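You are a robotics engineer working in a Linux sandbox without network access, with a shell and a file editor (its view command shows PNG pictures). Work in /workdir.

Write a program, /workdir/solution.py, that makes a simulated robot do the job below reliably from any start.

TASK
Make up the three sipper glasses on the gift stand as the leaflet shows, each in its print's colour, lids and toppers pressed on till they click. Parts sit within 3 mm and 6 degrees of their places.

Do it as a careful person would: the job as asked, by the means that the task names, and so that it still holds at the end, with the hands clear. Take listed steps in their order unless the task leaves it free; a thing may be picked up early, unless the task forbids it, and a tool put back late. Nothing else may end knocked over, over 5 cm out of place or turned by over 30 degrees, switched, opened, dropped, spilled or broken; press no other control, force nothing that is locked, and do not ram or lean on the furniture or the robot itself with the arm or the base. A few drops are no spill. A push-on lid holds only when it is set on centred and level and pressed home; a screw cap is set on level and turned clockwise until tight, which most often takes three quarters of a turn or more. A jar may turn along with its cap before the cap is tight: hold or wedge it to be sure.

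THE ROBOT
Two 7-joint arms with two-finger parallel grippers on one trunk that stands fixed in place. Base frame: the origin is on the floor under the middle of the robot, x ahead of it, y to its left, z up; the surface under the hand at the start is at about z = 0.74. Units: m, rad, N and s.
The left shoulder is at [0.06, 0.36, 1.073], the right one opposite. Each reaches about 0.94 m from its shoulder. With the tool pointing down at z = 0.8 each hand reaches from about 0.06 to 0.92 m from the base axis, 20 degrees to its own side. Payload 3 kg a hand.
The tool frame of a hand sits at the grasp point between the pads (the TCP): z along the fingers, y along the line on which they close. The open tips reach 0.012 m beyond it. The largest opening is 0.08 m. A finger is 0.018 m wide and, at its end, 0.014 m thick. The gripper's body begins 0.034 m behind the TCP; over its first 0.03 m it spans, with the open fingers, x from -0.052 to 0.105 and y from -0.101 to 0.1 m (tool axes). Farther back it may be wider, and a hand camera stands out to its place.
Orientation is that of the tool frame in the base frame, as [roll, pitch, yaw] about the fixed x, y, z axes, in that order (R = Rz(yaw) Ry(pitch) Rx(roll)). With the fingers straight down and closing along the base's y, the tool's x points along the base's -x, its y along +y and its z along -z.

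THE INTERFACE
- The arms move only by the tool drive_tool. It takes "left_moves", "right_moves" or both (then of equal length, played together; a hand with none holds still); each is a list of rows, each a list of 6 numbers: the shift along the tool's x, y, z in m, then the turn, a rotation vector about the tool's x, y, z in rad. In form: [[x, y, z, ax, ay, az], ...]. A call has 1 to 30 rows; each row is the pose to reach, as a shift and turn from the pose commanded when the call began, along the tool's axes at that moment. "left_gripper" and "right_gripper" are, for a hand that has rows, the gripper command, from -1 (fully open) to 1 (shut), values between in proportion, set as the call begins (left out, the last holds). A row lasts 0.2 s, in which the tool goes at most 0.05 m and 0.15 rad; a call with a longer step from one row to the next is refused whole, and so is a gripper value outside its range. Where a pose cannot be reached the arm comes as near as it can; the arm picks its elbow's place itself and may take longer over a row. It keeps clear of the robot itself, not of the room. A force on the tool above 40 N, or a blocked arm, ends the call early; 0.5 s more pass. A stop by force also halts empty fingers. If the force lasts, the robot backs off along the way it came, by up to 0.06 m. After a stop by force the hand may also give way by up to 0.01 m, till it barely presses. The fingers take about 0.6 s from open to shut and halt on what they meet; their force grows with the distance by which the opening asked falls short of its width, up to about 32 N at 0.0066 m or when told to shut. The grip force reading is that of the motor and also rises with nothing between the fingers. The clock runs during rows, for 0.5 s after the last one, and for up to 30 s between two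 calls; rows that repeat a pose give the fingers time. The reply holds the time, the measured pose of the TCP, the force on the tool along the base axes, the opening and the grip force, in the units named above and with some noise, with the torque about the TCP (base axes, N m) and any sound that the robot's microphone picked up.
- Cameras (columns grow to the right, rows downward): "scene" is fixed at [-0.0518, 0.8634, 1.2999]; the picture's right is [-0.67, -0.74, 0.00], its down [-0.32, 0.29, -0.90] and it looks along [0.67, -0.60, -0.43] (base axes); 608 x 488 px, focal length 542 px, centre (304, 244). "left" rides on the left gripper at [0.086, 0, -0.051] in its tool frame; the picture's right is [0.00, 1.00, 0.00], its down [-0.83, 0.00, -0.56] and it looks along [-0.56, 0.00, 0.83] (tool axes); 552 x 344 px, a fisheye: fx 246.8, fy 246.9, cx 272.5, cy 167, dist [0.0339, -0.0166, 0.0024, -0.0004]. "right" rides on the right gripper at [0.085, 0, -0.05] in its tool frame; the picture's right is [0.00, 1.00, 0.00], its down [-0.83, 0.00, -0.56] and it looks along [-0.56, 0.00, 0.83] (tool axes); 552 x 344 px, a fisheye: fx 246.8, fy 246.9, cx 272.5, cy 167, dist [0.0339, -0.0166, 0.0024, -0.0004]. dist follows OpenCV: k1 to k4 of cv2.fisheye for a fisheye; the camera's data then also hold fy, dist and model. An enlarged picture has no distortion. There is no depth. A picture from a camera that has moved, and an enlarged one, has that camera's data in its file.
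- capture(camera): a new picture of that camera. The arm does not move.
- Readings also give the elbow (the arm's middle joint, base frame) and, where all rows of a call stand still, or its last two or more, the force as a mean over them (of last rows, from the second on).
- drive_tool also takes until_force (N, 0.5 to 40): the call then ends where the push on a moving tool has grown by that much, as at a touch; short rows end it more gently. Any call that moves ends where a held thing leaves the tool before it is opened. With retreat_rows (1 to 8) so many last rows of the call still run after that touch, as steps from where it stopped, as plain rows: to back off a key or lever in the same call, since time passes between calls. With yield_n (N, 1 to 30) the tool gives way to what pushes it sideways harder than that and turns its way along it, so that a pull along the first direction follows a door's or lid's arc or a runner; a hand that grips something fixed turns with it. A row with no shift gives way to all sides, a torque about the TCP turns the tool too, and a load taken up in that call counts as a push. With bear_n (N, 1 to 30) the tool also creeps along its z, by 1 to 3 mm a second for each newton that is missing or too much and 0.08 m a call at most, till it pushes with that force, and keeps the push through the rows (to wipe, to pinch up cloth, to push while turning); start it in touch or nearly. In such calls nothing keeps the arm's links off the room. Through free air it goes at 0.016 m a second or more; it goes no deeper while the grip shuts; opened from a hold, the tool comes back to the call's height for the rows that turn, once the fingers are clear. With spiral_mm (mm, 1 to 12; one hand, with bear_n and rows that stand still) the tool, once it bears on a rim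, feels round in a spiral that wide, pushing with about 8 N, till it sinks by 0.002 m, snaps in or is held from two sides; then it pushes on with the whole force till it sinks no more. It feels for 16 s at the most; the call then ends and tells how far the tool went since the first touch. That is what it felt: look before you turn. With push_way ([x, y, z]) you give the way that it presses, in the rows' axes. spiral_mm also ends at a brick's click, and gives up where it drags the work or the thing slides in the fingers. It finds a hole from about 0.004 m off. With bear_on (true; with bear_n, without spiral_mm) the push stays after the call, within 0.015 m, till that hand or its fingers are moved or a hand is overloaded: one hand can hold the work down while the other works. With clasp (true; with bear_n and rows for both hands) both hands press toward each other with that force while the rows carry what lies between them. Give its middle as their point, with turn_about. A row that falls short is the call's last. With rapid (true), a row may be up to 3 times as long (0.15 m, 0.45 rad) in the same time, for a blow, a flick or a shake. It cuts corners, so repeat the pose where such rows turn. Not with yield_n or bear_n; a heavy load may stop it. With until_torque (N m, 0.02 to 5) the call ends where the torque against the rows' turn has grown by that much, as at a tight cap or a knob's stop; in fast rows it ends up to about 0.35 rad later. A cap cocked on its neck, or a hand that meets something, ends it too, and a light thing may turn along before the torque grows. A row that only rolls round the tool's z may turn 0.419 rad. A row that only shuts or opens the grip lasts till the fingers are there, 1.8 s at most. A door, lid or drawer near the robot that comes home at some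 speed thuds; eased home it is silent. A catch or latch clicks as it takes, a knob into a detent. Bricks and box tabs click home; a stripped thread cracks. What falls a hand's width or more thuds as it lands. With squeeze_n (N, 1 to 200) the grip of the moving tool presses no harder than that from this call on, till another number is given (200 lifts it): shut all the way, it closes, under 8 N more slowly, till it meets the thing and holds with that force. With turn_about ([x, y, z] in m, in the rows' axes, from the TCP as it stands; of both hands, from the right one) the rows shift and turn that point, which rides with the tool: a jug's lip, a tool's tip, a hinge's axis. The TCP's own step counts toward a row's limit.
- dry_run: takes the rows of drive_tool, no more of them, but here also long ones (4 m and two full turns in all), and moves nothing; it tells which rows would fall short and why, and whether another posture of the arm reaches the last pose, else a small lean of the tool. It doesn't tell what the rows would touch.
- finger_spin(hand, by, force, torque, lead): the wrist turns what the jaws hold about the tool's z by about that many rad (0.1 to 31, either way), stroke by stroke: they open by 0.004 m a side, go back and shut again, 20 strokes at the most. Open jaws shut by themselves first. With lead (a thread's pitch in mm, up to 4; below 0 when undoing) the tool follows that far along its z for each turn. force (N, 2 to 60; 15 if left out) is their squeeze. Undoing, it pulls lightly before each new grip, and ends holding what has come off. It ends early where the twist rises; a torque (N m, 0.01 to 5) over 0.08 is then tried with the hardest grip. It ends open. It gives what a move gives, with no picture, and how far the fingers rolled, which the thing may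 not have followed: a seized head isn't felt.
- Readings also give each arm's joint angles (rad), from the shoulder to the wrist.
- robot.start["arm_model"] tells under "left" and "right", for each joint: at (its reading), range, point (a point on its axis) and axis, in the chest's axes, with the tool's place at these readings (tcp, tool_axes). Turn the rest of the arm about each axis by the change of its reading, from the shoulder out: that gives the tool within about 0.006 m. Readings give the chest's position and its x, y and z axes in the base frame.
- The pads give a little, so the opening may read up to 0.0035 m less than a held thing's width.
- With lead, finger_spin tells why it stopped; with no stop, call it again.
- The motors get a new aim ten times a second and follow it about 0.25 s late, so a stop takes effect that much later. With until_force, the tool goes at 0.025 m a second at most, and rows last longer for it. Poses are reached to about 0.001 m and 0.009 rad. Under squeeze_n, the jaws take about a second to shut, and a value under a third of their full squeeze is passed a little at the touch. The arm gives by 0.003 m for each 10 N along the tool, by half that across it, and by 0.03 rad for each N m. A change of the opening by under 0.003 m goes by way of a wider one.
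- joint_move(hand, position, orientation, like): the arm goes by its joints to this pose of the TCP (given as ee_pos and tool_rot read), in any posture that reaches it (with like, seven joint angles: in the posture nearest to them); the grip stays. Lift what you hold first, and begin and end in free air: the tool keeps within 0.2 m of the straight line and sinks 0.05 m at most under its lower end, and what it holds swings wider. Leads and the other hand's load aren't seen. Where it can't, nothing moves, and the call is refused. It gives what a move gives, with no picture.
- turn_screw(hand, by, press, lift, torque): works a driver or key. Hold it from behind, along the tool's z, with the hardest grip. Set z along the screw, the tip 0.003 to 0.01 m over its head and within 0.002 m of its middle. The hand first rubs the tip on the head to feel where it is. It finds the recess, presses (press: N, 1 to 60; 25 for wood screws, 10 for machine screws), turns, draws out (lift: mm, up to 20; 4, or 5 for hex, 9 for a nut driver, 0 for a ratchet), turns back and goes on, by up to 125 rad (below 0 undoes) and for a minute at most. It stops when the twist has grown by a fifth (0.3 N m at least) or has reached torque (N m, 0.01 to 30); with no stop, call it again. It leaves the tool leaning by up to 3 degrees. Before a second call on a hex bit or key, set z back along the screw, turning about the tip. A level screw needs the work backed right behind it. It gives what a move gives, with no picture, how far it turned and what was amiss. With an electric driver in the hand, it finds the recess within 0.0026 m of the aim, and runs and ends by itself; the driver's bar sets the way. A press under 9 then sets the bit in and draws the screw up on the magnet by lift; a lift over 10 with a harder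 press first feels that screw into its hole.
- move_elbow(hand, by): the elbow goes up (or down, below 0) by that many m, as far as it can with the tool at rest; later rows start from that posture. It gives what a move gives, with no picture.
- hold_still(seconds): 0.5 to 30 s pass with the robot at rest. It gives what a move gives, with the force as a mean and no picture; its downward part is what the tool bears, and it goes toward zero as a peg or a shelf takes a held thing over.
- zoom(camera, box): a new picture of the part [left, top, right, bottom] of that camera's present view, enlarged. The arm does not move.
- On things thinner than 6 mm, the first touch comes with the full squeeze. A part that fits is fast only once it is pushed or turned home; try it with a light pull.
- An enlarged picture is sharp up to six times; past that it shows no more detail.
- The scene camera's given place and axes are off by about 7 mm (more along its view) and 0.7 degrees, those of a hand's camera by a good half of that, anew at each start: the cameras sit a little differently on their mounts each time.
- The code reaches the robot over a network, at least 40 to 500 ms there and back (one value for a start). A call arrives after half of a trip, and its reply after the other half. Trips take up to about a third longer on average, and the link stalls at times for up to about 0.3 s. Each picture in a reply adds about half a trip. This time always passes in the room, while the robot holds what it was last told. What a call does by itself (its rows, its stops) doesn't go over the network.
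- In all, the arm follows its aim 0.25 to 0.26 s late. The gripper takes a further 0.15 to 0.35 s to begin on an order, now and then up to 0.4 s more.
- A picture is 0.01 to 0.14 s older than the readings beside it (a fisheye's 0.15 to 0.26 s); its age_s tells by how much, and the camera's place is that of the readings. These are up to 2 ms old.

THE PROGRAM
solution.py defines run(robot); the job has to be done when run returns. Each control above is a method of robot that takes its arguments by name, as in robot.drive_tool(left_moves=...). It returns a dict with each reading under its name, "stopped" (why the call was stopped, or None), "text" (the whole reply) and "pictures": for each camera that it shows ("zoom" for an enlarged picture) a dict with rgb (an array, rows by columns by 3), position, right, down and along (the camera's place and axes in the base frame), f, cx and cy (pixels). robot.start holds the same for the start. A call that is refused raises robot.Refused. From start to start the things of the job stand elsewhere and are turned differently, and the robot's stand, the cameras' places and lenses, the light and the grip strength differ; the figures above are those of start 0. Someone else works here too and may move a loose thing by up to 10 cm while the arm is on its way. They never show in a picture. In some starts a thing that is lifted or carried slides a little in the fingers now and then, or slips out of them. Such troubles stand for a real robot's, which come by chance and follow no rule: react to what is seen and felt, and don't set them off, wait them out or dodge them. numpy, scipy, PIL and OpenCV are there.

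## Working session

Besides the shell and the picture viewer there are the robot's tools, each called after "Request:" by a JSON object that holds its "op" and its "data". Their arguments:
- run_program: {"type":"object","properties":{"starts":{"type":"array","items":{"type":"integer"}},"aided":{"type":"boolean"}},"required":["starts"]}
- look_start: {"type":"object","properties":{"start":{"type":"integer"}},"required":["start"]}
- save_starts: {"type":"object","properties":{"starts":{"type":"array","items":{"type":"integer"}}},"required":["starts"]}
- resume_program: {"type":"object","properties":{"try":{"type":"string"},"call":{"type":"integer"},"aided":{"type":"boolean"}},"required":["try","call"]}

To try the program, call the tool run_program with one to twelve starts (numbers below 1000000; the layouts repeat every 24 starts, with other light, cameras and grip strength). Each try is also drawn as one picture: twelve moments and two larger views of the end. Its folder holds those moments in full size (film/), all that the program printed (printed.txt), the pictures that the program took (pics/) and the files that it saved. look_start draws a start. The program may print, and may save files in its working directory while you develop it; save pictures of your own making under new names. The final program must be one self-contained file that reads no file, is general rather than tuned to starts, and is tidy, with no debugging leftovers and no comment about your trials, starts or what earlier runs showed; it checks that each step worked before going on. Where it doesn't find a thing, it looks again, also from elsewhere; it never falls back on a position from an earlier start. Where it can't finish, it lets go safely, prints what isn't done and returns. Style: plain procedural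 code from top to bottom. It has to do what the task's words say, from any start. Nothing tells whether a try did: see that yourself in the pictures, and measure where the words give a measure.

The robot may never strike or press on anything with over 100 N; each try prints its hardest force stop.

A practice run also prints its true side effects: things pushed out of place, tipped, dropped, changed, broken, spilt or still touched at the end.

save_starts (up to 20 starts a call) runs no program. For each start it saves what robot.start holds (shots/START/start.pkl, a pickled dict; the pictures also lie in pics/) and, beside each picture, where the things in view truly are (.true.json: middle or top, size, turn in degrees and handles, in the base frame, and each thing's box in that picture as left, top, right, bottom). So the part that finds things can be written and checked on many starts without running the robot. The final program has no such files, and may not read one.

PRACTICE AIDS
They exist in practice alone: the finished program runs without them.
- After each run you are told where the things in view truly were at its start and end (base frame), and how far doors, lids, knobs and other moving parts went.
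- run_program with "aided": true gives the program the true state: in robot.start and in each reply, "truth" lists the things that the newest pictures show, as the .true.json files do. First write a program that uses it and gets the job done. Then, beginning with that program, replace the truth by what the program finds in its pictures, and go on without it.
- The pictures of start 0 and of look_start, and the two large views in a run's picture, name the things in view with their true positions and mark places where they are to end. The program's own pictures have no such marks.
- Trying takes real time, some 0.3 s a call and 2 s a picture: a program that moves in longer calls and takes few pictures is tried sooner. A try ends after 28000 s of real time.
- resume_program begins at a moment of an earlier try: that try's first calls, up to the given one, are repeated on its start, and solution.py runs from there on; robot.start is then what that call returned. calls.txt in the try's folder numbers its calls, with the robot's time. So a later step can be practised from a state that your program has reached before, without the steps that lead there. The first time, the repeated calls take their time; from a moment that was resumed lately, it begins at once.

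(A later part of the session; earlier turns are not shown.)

```bash
cd /workdir && mkdir -p old/v28 && cp dev/p*.py solution.py old/v28/ && ls old/v28 old/v27 && sed -n 1,520p solution.py
```

```text
old/v27:
dbg.py
p1.py
p2.py
p3.py
p4.py
p5.py

old/v28:
p1.py
p2.py
p3.py
p4.py
p5.py
solution.py
"""Make up three sipper glasses on the gift stand, step by step as the leaflet shows."""
import functools
import itertools

import cv2
import numpy as np
from scipy import ndimage
from scipy.optimize import least_squares
from scipy.spatial import KDTree
from scipy.spatial.transform import Rotation

# ------------------------------------------------------------------ the robot

HANDS = ("left", "right")
SIDE = {"left": 1, "right": -1}
UP = np.array([0.0, 0.0, 1.0])
FINGERS_DOWN = np.diag([-1.0, 1.0, -1.0])
OPEN = 0.08
ARM_FOLDED, ARM_REACH = 0.225, 0.714   # the least and the most from shoulder to wrist
WRIST_RANGE = np.radians([-205, 110])  # of the left hand; the right one is its mirror image
MOST_OUTWARD = {"left": 0.45, "right": 0.15}  # how far the tool may lean out past the line of the forearm
ELBOW_LIMIT = -0.45                    # a rack stands farther to the right
HIGH = 1.08                            # at this height the hand clears all that is on the table
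PARKED_JOINTS = [0, -0.6, 0, 1.7, 0, 2.0, 0]

robot = None
state = {}


def unit(v):
    return v / np.maximum(np.linalg.norm(v, axis=-1, keepdims=True), 1e-12)


def turn(vector):
    return cv2.Rodrigues(np.asarray(vector, float))[0]


def turn_vector(R):
    return Rotation.from_matrix(R).as_rotvec()


def angle(a, b):
    return np.degrees(np.arccos(np.clip(unit(a) @ unit(b), -1, 1)))


def shortest_turn(a, b):
    """The rotation vector that takes direction a to direction b."""
    normal = np.cross(a, b)
    if np.linalg.norm(normal) < 1e-9:
        normal = np.cross(a, [0.6, 0.8, 0.01])
    return unit(normal) * np.radians(angle(a, b))


def heading(v):
    return np.arctan2(v[1], v[0])


def tool(yaw, pitch=0.0):
    """Fingers down and camera toward the robot at (0, 0); a pitch above 0 raises the camera."""
    return turn(UP * yaw) @ FINGERS_DOWN @ turn([0, np.radians(pitch), 0])


def shoulder(hand):
    return np.array([0.06, 0.36 * SIDE[hand], 1.073])


def other_hand(hand):
    return HANDS[hand == HANDS[0]]


def lean_and_yaw(hand, p, R):
    """Split a tool orientation into a lean and a yaw, the yaw on the wrist's own branch."""
    lean = shortest_turn(-UP, R[:, 2])
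    yaw = heading(-(turn(lean).T @ R)[:, 0])
    middle = heading(p - shoulder(hand)) + SIDE[hand] * WRIST_RANGE.mean()
    return lean, middle + (yaw - middle + np.pi) % (2 * np.pi) - np.pi


def wrist(hand, p, R):
    """The middle of the wrist with the tool at this pose."""
    flange = p - 0.207 * R[:, 2]
    toward = shoulder(hand) - flange
    return flange + 0.088 * unit(toward - (toward @ R[:, 2]) * R[:, 2])


def stretch(hand, p, R):
    return np.linalg.norm(wrist(hand, p, R) - shoulder(hand))


def forearm_axes(hand, p, R):
    """Along the forearm toward the raised elbow, across it and up from it, as columns."""
    toward = shoulder(hand) - wrist(hand, p, R)
    length = np.linalg.norm(toward)
    bend = 0.21 + np.arccos(min((length ** 2 + 0.393 ** 2 - 0.327 ** 2) / (2 * length * 0.393), 1))
    return turn(UP * heading(toward)) @ turn([0, -np.arcsin(toward[2] / length) - bend, 0])


def wrist_turn(hand, p, R):
    return SIDE[hand] * (lean_and_yaw(hand, p, R)[1] - heading(p - shoulder(hand)))


def wrist_twist(hand, p, R):
    """How far (rad) the forearm has to roll, or the wrist to bend backward; the elbow then tends to swing out."""
    _, sideways, outward = R[:, 2] @ forearm_axes(hand, p, R)
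    return np.arctan2(abs(sideways), max(-outward, 0) + 0.15) + 2 * max(outward + 0.1, 0)


def reaches(hand, p, R):
    """Whether the arm gets to the pose without swinging its elbow out into the furniture."""
    if not (ARM_FOLDED < stretch(hand, p, R) < ARM_REACH and WRIST_RANGE[0] < wrist_turn(hand, p, R) < WRIST_RANGE[1]):
        return False
    forearm = forearm_axes(hand, p, R)
    _, rightward, outward = R[:, 2] @ forearm
    elbow = wrist(hand, p, R)[1] + 0.393 * (forearm[1, 0] + min(rightward, 0) * (1 + outward))
    return outward < MOST_OUTWARD[hand] and elbow > ELBOW_LIMIT


def within_reach(hand, p, R):
    """The pose, drawn in toward the shoulder or pushed out from it as far as the arm needs."""
    outward = unit((p - shoulder(hand)) * [1, 1, 0])
    while stretch(hand, p, R) > ARM_REACH and (p - shoulder(hand)) @ outward > 0:
        p = p - 0.002 * outward
    while stretch(hand, p, R) < ARM_FOLDED:
        p = p + 0.002 * outward
    return p, R


def measured(hand):
    reply = state["reply"]
    return (np.array(reply[hand + "_ee_pos"]),
            Rotation.from_euler("xyz", reply[hand + "_tool_rot"]).as_matrix())


def finger_gap(hand):
    return state["reply"][hand + "_finger_gap"]


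def raised(pose, by):
    return pose[0] + by * UP, pose[1]


def backed(pose, by):
    """The pose, raised along the steepest line that runs between the fingers."""
    closing = pose[1][:, 1]
    return pose[0] + by * (UP - closing[2] * closing) / (1 - closing[2] ** 2), pose[1]


def is_near(pose, other, distance, degrees):
    return (np.linalg.norm(pose[0] - other[0]) < distance
            and np.trace(pose[1].T @ other[1]) > 1 + 2 * np.cos(np.radians(degrees)))


def poses_through(hand, waypoints, step=0.04, swing=0.14):
    """Poses along straight lines from the first waypoint on, at most a step (m) and a swing (rad) apart."""
    poses = []
    for start, end in zip(waypoints, waypoints[1:]):
        (lean0, yaw0), (lean1, yaw1) = lean_and_yaw(hand, *start), lean_and_yaw(hand, *end)
        n = np.ceil(max(np.linalg.norm(end[0] - start[0]) / step,
                        (np.linalg.norm(lean1 - lean0) + abs(yaw1 - yaw0)) / swing) - 1e-3)
        poses += [(start[0] + s / n * (end[0] - start[0]),
                   turn(lean0 + s / n * (lean1 - lean0)) @ tool(yaw0 + s / n * (yaw1 - yaw0)))
                  for s in np.arange(1, n + 1)]
    return poses or waypoints[-1:]


def rows_for(hand, poses):
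    p0, R0 = measured(hand)
    return {hand + "_moves": [np.r_[R0.T @ (p - p0), turn_vector(R0.T @ R)].tolist() for p, R in poses]}


def drive(hand, poses, gap=None, **options):
    """Play the poses as rows. True if they ran to their end."""
    if gap is not None:
        options[hand + "_gripper"] = float(np.clip(1 - 2 * gap / OPEN, -1, 1))
    while poses:
        R0 = measured(hand)[1]
        count = next((i for i, (_, R) in enumerate(poses[:30]) if np.trace(R0.T @ R) < -0.8), 30)
        batch, poses = poses[:count], poses[count:]
        reply = state["reply"] = robot.drive_tool(**rows_for(hand, batch), **options)
        state["heard"] += str(reply.get("heard", ""))
        if reply["stopped"] or not is_near(measured(hand), batch[-1], 0.06 if poses else 0.015, 6):
            return False
        if poses:
            poses[:1] = poses_through(hand, [measured(hand), poses[0]])
    return True


def move(hand, waypoints, gap=None):
    """Go through the waypoints in free air and ease into the last one."""
    poses = [measured(hand)] + poses_through(hand, [measured(hand)] + waypoints)
    (before, _), (p, R) = poses[-2:]
    return drive(hand, poses[1:-1] + [(p + s * (before - p), R) for s in (0.25, 0.06, 0)], gap)


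def line_up(hand, point, target):
    """Bring a point of the tool frame over the target while sinking by 3 mm; the joints' steps average out."""
    for share in (1, 1 / 2, 1 / 3):
        p, R = measured(hand)
        drive(hand, [(p + (target - p - R @ point) * [share, share, 0] - 0.001 * UP, R)] * 2)


def lower(hand, depth, force, way=raised):
    """Go down in a straight line, gently. True if the tool touched something on the way."""
    start = measured(hand)
    return not drive(hand, poses_through(hand, [start, way(start, -depth)], max(0.0015, depth / 27)), until_force=force)


def set_fingers(hand, gap):
    """Open or shut the fingers. A stop by force halts them, so they are then told again."""
    for _ in range(3):
        if drive(hand, [measured(hand)] * 3, gap):
            return


def raise_elbow(hand):
    """Bring the elbow back up if it has drifted sideways. True if it is then clear of the furniture."""
    sideways = unit(np.cross(UP, wrist(hand, *measured(hand)) - shoulder(hand)))
    if abs((state["reply"][hand + "_elbow"] - shoulder(hand)) @ sideways) > 0.06:
        state["reply"] = robot.move_elbow(hand=hand, by=0.3)
    return state["reply"][hand + "_elbow"][1] > ELBOW_LIMIT


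def rise(hand, gap=None):
    p, R = measured(hand)
    move(hand, [within_reach(hand, np.r_[p[:2], z], R) for z in (min(p[2] + 0.1, HIGH), HIGH)], gap)


def park(*hands):
    """Draw the hands back and high up, out of each other's way, with the arms in a plain posture."""
    for hand in hands:
        p, R = np.array([0.33, 0.36 * SIDE[hand], 1.42]), tool(0)
        if not is_near(measured(hand), (p, R), 0.02, 10):
            rise(hand)
            try:
                state["reply"] = robot.joint_move(hand=hand, position=p.tolist(), like=PARKED_JOINTS,
                                                  orientation=Rotation.from_matrix(R).as_euler("xyz").tolist())
            except robot.Refused:
                move(hand, [(p, R)])


def can_take(hand, pose):
    """Whether the arm can come down to the pose; unless that is plain, the robot is asked."""
    if (angle(pose[1][:, 2], -UP) < 21 and 0.4 < stretch(hand, *pose) < 0.7 and -2.3 < wrist_turn(hand, *pose) < 1.3
            and SIDE[hand] * pose[0][1] > -0.1):
        return True
    poses = poses_through(hand, [measured(hand), within_reach(hand, *raised(pose, 0.1)), pose], 0.2, 0.6)
    return f"{hand} hand would fall short" not in robot.dry_run(**rows_for(hand, poses[:30]))


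# ------------------------------------------------------------------ the hand cameras

def begin(machine):
    global robot
    robot = machine
    state.clear()
    state.update(reply=robot.start, heard="", mount={}, lens={}, mount_error={}, white={})
    for hand in HANDS:
        p, R = measured(hand)
        lens = state["lens"][hand] = robot.start["pictures"][hand]
        state["mount"][hand] = (R.T @ (lens["position"] - p), R.T @ camera_axes(lens))
        state["mount_error"][hand] = np.zeros(6)
        state["white"][hand] = table_white(lens["rgb"])


def table_white(rgb):
    """The camera's colour cast, from the bright and nearly grey pixels of the table."""
    pixels = rgb.reshape(-1, 3).astype(np.float32) + 1
    grey = pixels[pixels.min(1) > 0.72 * pixels.max(1)]
    white = np.median(grey[grey.sum(1) > np.percentile(grey.sum(1), 60)], axis=0)
    return (white / white.max()).astype(np.float32)


def camera_axes(picture):
    u, _, vt = np.linalg.svd(np.array([picture["right"], picture["down"], picture["along"]]).T)
    return u @ vt


def fisheye_pixels(hand, pose, points):
    """Where the points would show in the hand's fisheye with the tool at this pose."""
    lens, (offset, axes) = state["lens"][hand], state["mount"][hand]
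    q = ((np.atleast_2d(points) - pose[0]) @ pose[1] - offset) @ axes
    off_axis = np.arctan2(np.hypot(q[:, 0], q[:, 1]), q[:, 2])
    bent = off_axis * np.polyval(np.r_[lens["dist"][::-1], 1], off_axis ** 2)
    return [lens["cx"], lens["cy"]] + lens["f"] * bent[:, None] * unit(q[:, :2])


def zoom(hand, box):
    """An enlarged picture, with the tool's pose and opening at the time."""
    picture = robot.zoom(camera=hand, box=[int(round(x)) for x in box])["pictures"]["zoom"]
    return dict(picture, hand=hand, pose=measured(hand), gap=finger_gap(hand),
                axes=camera_axes(picture))


def zoom_on(hand, points, margin):
    """An enlarged picture of the points and the margin (m) around them."""
    grown = np.atleast_2d(points)[:, None] + margin * np.vstack([np.eye(3), -np.eye(3)])
    pixels = fisheye_pixels(hand, measured(hand), grown.reshape(-1, 3))
    low, high = pixels.min(0), pixels.max(0)
    size = np.array(state["lens"][hand]["rgb"].shape[1::-1])
    half = np.clip((high - low).max() / 2, 46, 150)
    middle = np.clip((low + high) / 2, half, size - half)
    return zoom(hand, np.r_[middle - half, middle + half])


def camera(picture):
    """The true place and axes of the camera, as far as its mount has been measured."""
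    error = state["mount_error"][picture["hand"]]
    return picture["position"] + picture["axes"] @ error[:3], picture["axes"] @ turn(error[3:])


def project(picture, points):
    place, axes = camera(picture)
    q = (points - place) @ axes
    return picture["f"] * q[..., :2] / np.maximum(q[..., 2:], 1e-3) + [picture["cx"], picture["cy"]]


def rays(picture, pixels):
    flat = (np.asarray(pixels, float) - [picture["cx"], picture["cy"]]) / picture["f"]
    return unit(np.concatenate([flat, np.ones_like(flat[..., :1])], -1)) @ camera(picture)[1].T


def at_height(picture, pixels, z):
    place, way = camera(picture)[0], rays(picture, pixels)
    return place + way * (z - place[2]) / np.minimum(way[..., 2:], -1e-3)


# ------------------------------------------------------------------ the parts

TABLE = 0.74
MAT = 0.749
COLOURS = ("purple", "pink", "yellow")
HUES = {"purple": (240, 300), "pink": (305, 355), "yellow": (28, 65), "wood": (15, 55), "teal": (150, 215)}


def tubes(*rows):
    """A shape made of upright tubes (x, y, inner radius, outer radius, bottom, top), given in mm."""
    return np.array(rows, float) / 1000


BAND = 0.048  # the height of a straw's white band over its middle
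POCKETS = {"purple": -0.082, "pink": 0.0, "yellow": 0.082}
PETALS = [(9.2 * np.cos(a), 9.2 * np.sin(a), 0, 4.4, 1.7, 8.4) for a in np.arange(6) * np.pi / 3]
SHAPES = {
    "stand": tubes(*[(1000 * x, 0, *size) for x in POCKETS.values()
                     for size in ((29.6, 34, -1.3, 6.6), (0, 29.6, -2, 0))]),
    "boot": tubes((0, 0, 25.6, 28.7, -10.8, 10.5), (0, 0, 0, 25.6, -10.8, -8.5)),
    "glass": tubes((0, 0, 23.2, 24.9, -40.4, 43), (0, 0, 0, 23.2, -40.4, -36.5), (0, 0, 0, 22.6, -43, -40.4)),
    "lid": tubes((0, 0, 4.6, 26.5, -2, 8.9), (0, 0, 4.6, 20.7, -6.9, -2), (0, 0, 4.6, 19.4, -9, -6.9)),
    "straw": tubes((0, 0, 2.9, 4.05, -66, 45.4), (0, 0, 2.9, 4.25, 45.4, 50.5), (0, 0, 2.9, 4.05, 50.5, 65.4)),
    "topper": tubes((0, 0, 4.3, 8, -9, 1.7), (0, 0, 0, 9.2, 1.7, 8.4), (0, 0, 0, 4.3, 8.4, 9), *PETALS),
    "holder": tubes((0, 0, 4.6, 12, -15, 15)),
}


def thing(kind, colour, p, R=np.eye(3)):
    return dict(kind=kind, colour=colour, p=np.array(p, float), R=R, score=0.0)


def flipped(part):
    return dict(part, R=part["R"] @ turn([np.pi, 0, 0]))


def half_height(kind):
    return SHAPES[kind][:, 5].max() / 2 - SHAPES[kind][:, 4].min() / 2


def radius(kind):
    shape = SHAPES[kind]
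    return (np.hypot(shape[:, 0], shape[:, 1]) + shape[:, 3]).max()


def tilt(part):
    return angle(part["R"][:, 2], UP)


def circle(n):
    a = np.arange(n) * 2 * np.pi / n
    return np.c_[np.cos(a), np.sin(a), np.zeros(n)]


def inside(kind, points):
    shape = SHAPES[kind]
    r, z = np.linalg.norm(points[:, None, :2] - shape[:, :2], axis=-1), points[:, 2:]
    return ((r >= shape[:, 2]) & (r <= shape[:, 3]) & (z >= shape[:, 4]) & (z <= shape[:, 5])).any(-1)


@functools.lru_cache(None)
def rims(kind):
    """Points on the round edges of a shape, and the edges' directions there."""
    points, outward = [], []
    for x, y, inner, outer, bottom, top in SHAPES[kind]:
        for r in (inner, outer)[int(inner == 0):]:
            ring = circle(int(4000 * r) + 24)
            points += [[x, y, z] + r * ring for z in (bottom, top)]
            outward += [ring, ring]
    points, outward = np.vstack(points), np.vstack(outward)
    solid = sum(inside(kind, points + a * outward + b * UP) for a in (-5e-5, 5e-5) for b in (-5e-5, 5e-5))
    return points[solid % 2 == 1], np.cross(UP, outward[solid % 2 == 1])


def hand_boxes(gap):
    """The hand as boxes in the tool frame, each with its range in x, y and z."""
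    g = gap * 500
    finger = [(-9, 9, g, g + 14.5, -6, 12), (-10, 10, g + 8, g + 22, -16, -6), (-11, 11, g + 12, g + 27, -34, -16)]
    other = [(a, b, -d, -c, e, f) for a, b, c, d, e, f in finger]
    body = [(-21, 21, -102, 102, -60, -34), (-29, 29, -102, 102, -150, -60), (-53, -29, -30, 30, -84, -46),
            (72, 106, -14, 14, -88, -53), (29, 80, -8, 8, -100, -70), (-45, 45, -45, 45, -260, -100)]
    return np.reshape(finger + other + body, (-1, 3, 2)) / 1000


# ------------------------------------------------------------------ fitting a shape to pictures

def develop(picture):
    """Add to a picture its colour masks and the strength of its sharp edges by direction."""
    soft = cv2.GaussianBlur(picture["rgb"].astype(np.float32) / 255, (0, 0), 0.9)
    balanced = soft / state["white"][picture["hand"]]
    hue, saturation, value = cv2.split(cv2.cvtColor(balanced, cv2.COLOR_RGB2HSV))
    masks = {name: (hue > low) & (hue < high) & (saturation > 0.3) & (value > 0.04)
             for name, (low, high) in HUES.items()}
    masks["yellow"] &= balanced[..., 1] - balanced[..., 2] > 0.34 * balanced[..., 0]
    masks["wood"] &= ~masks["yellow"]
    light = cv2.GaussianBlur(soft.max(2), (0, 0), 6) + 0.06
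    dx, dy = (cv2.Sobel(soft, cv2.CV_32F, i, 1 - i) / (8 * light[..., None]) for i in (1, 0))
    tensor = np.dstack([(dx * dx).sum(2), (dx * dy).sum(2), (dy * dy).sum(2)])
    steep = np.sqrt(tensor[..., 0] + tensor[..., 2]) + 1e-6
    sharp = np.maximum(steep - 0.8 * cv2.morphologyEx(steep, cv2.MORPH_OPEN, np.ones((7, 7))), 0)
    sharp /= 0.006 + 1.5 * np.median(steep) + 3.0 / picture["f"]
    picture.update(masks=masks, hsv=np.float16([hue, saturation, value]), sharp=sharp, maps={},
                   clear=np.pad(np.ones(np.subtract(value.shape, 6), bool), 3),
                   edges=np.float32(tensor * ((sharp / steep) ** 2)[..., None]))
    return picture


def sample(image, pixels):
    flat = pixels.reshape(-1, 2).astype(np.float32)
    padded = np.zeros((len(flat) // 512 * 512 + 512, 2), np.float32)
    padded[:len(flat)] = flat
    values = cv2.remap(np.asarray(image, np.float32), padded.reshape(-1, 512, 2), None, cv2.INTER_LINEAR)
    return values.reshape(len(padded), -1)[:len(flat)].reshape(pixels.shape[:-1] + image.shape[2:])


def edge_strength(edges, nx, ny):
    """How strong the edges are that run across this normal."""
    across = edges[..., 0] * nx * nx + 2 * edges[..., 1] * nx * ny + edges[..., 2] * ny * ny
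    along = edges[..., 0] + edges[..., 2] - across
    return np.sqrt(np.maximum(across - 2 * along, 0))


def trust(strength):
    return 1 - 1.5 / (strength * np.sqrt(strength) + 1.5)


def pixel_size(picture, p):
    place, axes = camera(picture)
    return max((p - place) @ axes[:, 2], 0.02) / picture["f"]


def behind_hand(picture, points):
    """Which points the hand's own fingers and body hide from its camera."""
    p, R = picture["pose"]
    eye = (camera(picture)[0] - p) @ R
    way = ((points - p) @ R - eye)[:, None, :] + 1e-9
    boxes = hand_boxes(picture["gap"] + 0.0005)[:7]
    near, far = (boxes[..., 0] - 0.0007 - eye) / way, (boxes[..., 1] + 0.0007 - eye) / way
    enter, leave = np.minimum(near, far).max(-1), np.maximum(near, far).min(-1)
    return ((enter < leave) & (enter < 1) & (leave > 0)).any(-1)


def behind(picture, part, points, skin=0.00012):
    """Which points the part, less a skin, hides from the camera."""
    shape = SHAPES[part["kind"]]
    way = ((camera(picture)[0] - points) @ part["R"])[:, None, :] + 1e-9
    points = (points - part["p"]) @ part["R"]
    start, flat = points[:, None, :2] - shape[:, :2], way[..., :2]
    t0, t1 = ((z - points[:, 2:]) / way[..., 2] for z in (shape[:, 4] + skin, shape[:, 5] - skin))
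    first, last = np.maximum(np.minimum(t0, t1), 0), np.minimum(np.maximum(t0, t1), 1)
    nearest = np.clip(-(start * flat).sum(-1) / (flat * flat).sum(-1), first, np.maximum(first, last))
    a, b, c = (np.linalg.norm(start + t[..., None] * flat, axis=-1) for t in (first, nearest, last))
    return ((first < last) & (b < shape[:, 3] - skin) & (np.maximum(a, c) > shape[:, 2] + skin)).any(-1)


def outline(picture, part, known=()):
    """The part's edges that the picture can show: points, pixels and normals in the picture."""
    p, R = part["p"], part["R"]
    eye = (camera(picture)[0] - p) @ R
    points, tangents = ([column] for column in rims(part["kind"]))
    for x, y, _, r, bottom, top in SHAPES[part["kind"]]:
        toward = eye[:2] - [x, y]
        heights = np.linspace(bottom, top, int(60 * np.sqrt(top - bottom) + 100 * (top - bottom)) + 2)[1:-1]
        for sign in (1, -1) if np.hypot(*toward) > r else ():
            a = heading(toward) + sign * np.arccos(r / np.hypot(*toward))
            points.append([x + r * np.cos(a), y + r * np.sin(a), 0] + heights[:, None] * UP)
            tangents.append(np.tile(UP, (len(heights), 1)))
    points, tangents = p + np.vstack(points) @ R.T, np.vstack(tangents) @ R.T
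    shown = sample(picture["clear"], project(picture, points)) > 0.99
    shown[shown] = ~behind(picture, part, points[shown])
    shown[shown] = ~behind_hand(picture, points[shown])
    for other in known:
        shown[shown] = ~behind(picture, other, points[shown], -0.0005)
    pixels = project(picture, points[shown])
    along = unit(project(picture, points[shown] + 1e-4 * tangents[shown]) - pixels)
    return points[shown], pixels, along @ [[0, 1], [-1, 0]]


def edge_maps(picture, cell):
    """The picture's edges in eight directions, blurred, in cells of so many pixels."""
    if cell not in picture["maps"]:
        edges = cv2.blur(picture["edges"], (cell, cell))[::cell, ::cell] * np.float32(cell)
        picture["maps"][cell] = np.array([
            np.uint8(255 * cv2.GaussianBlur(trust(edge_strength(edges, float(np.cos(a)), float(np.sin(a)))), (0, 0), 1))
            for a in np.arange(8) * np.pi / 8])
    return picture["maps"][cell]


def slide(pictures, part, shifts, known=()):
    """The part, moved by that one of the shifts which lays most of its outline on edges."""
    total, count = np.zeros(len(shifts)), 10
    for picture in pictures:
        points, _, normals = (column[::2] for column in outline(picture, part, known))
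        cell = int(np.clip(0.0009 / pixel_size(picture, part["p"]), 1, 8))
```

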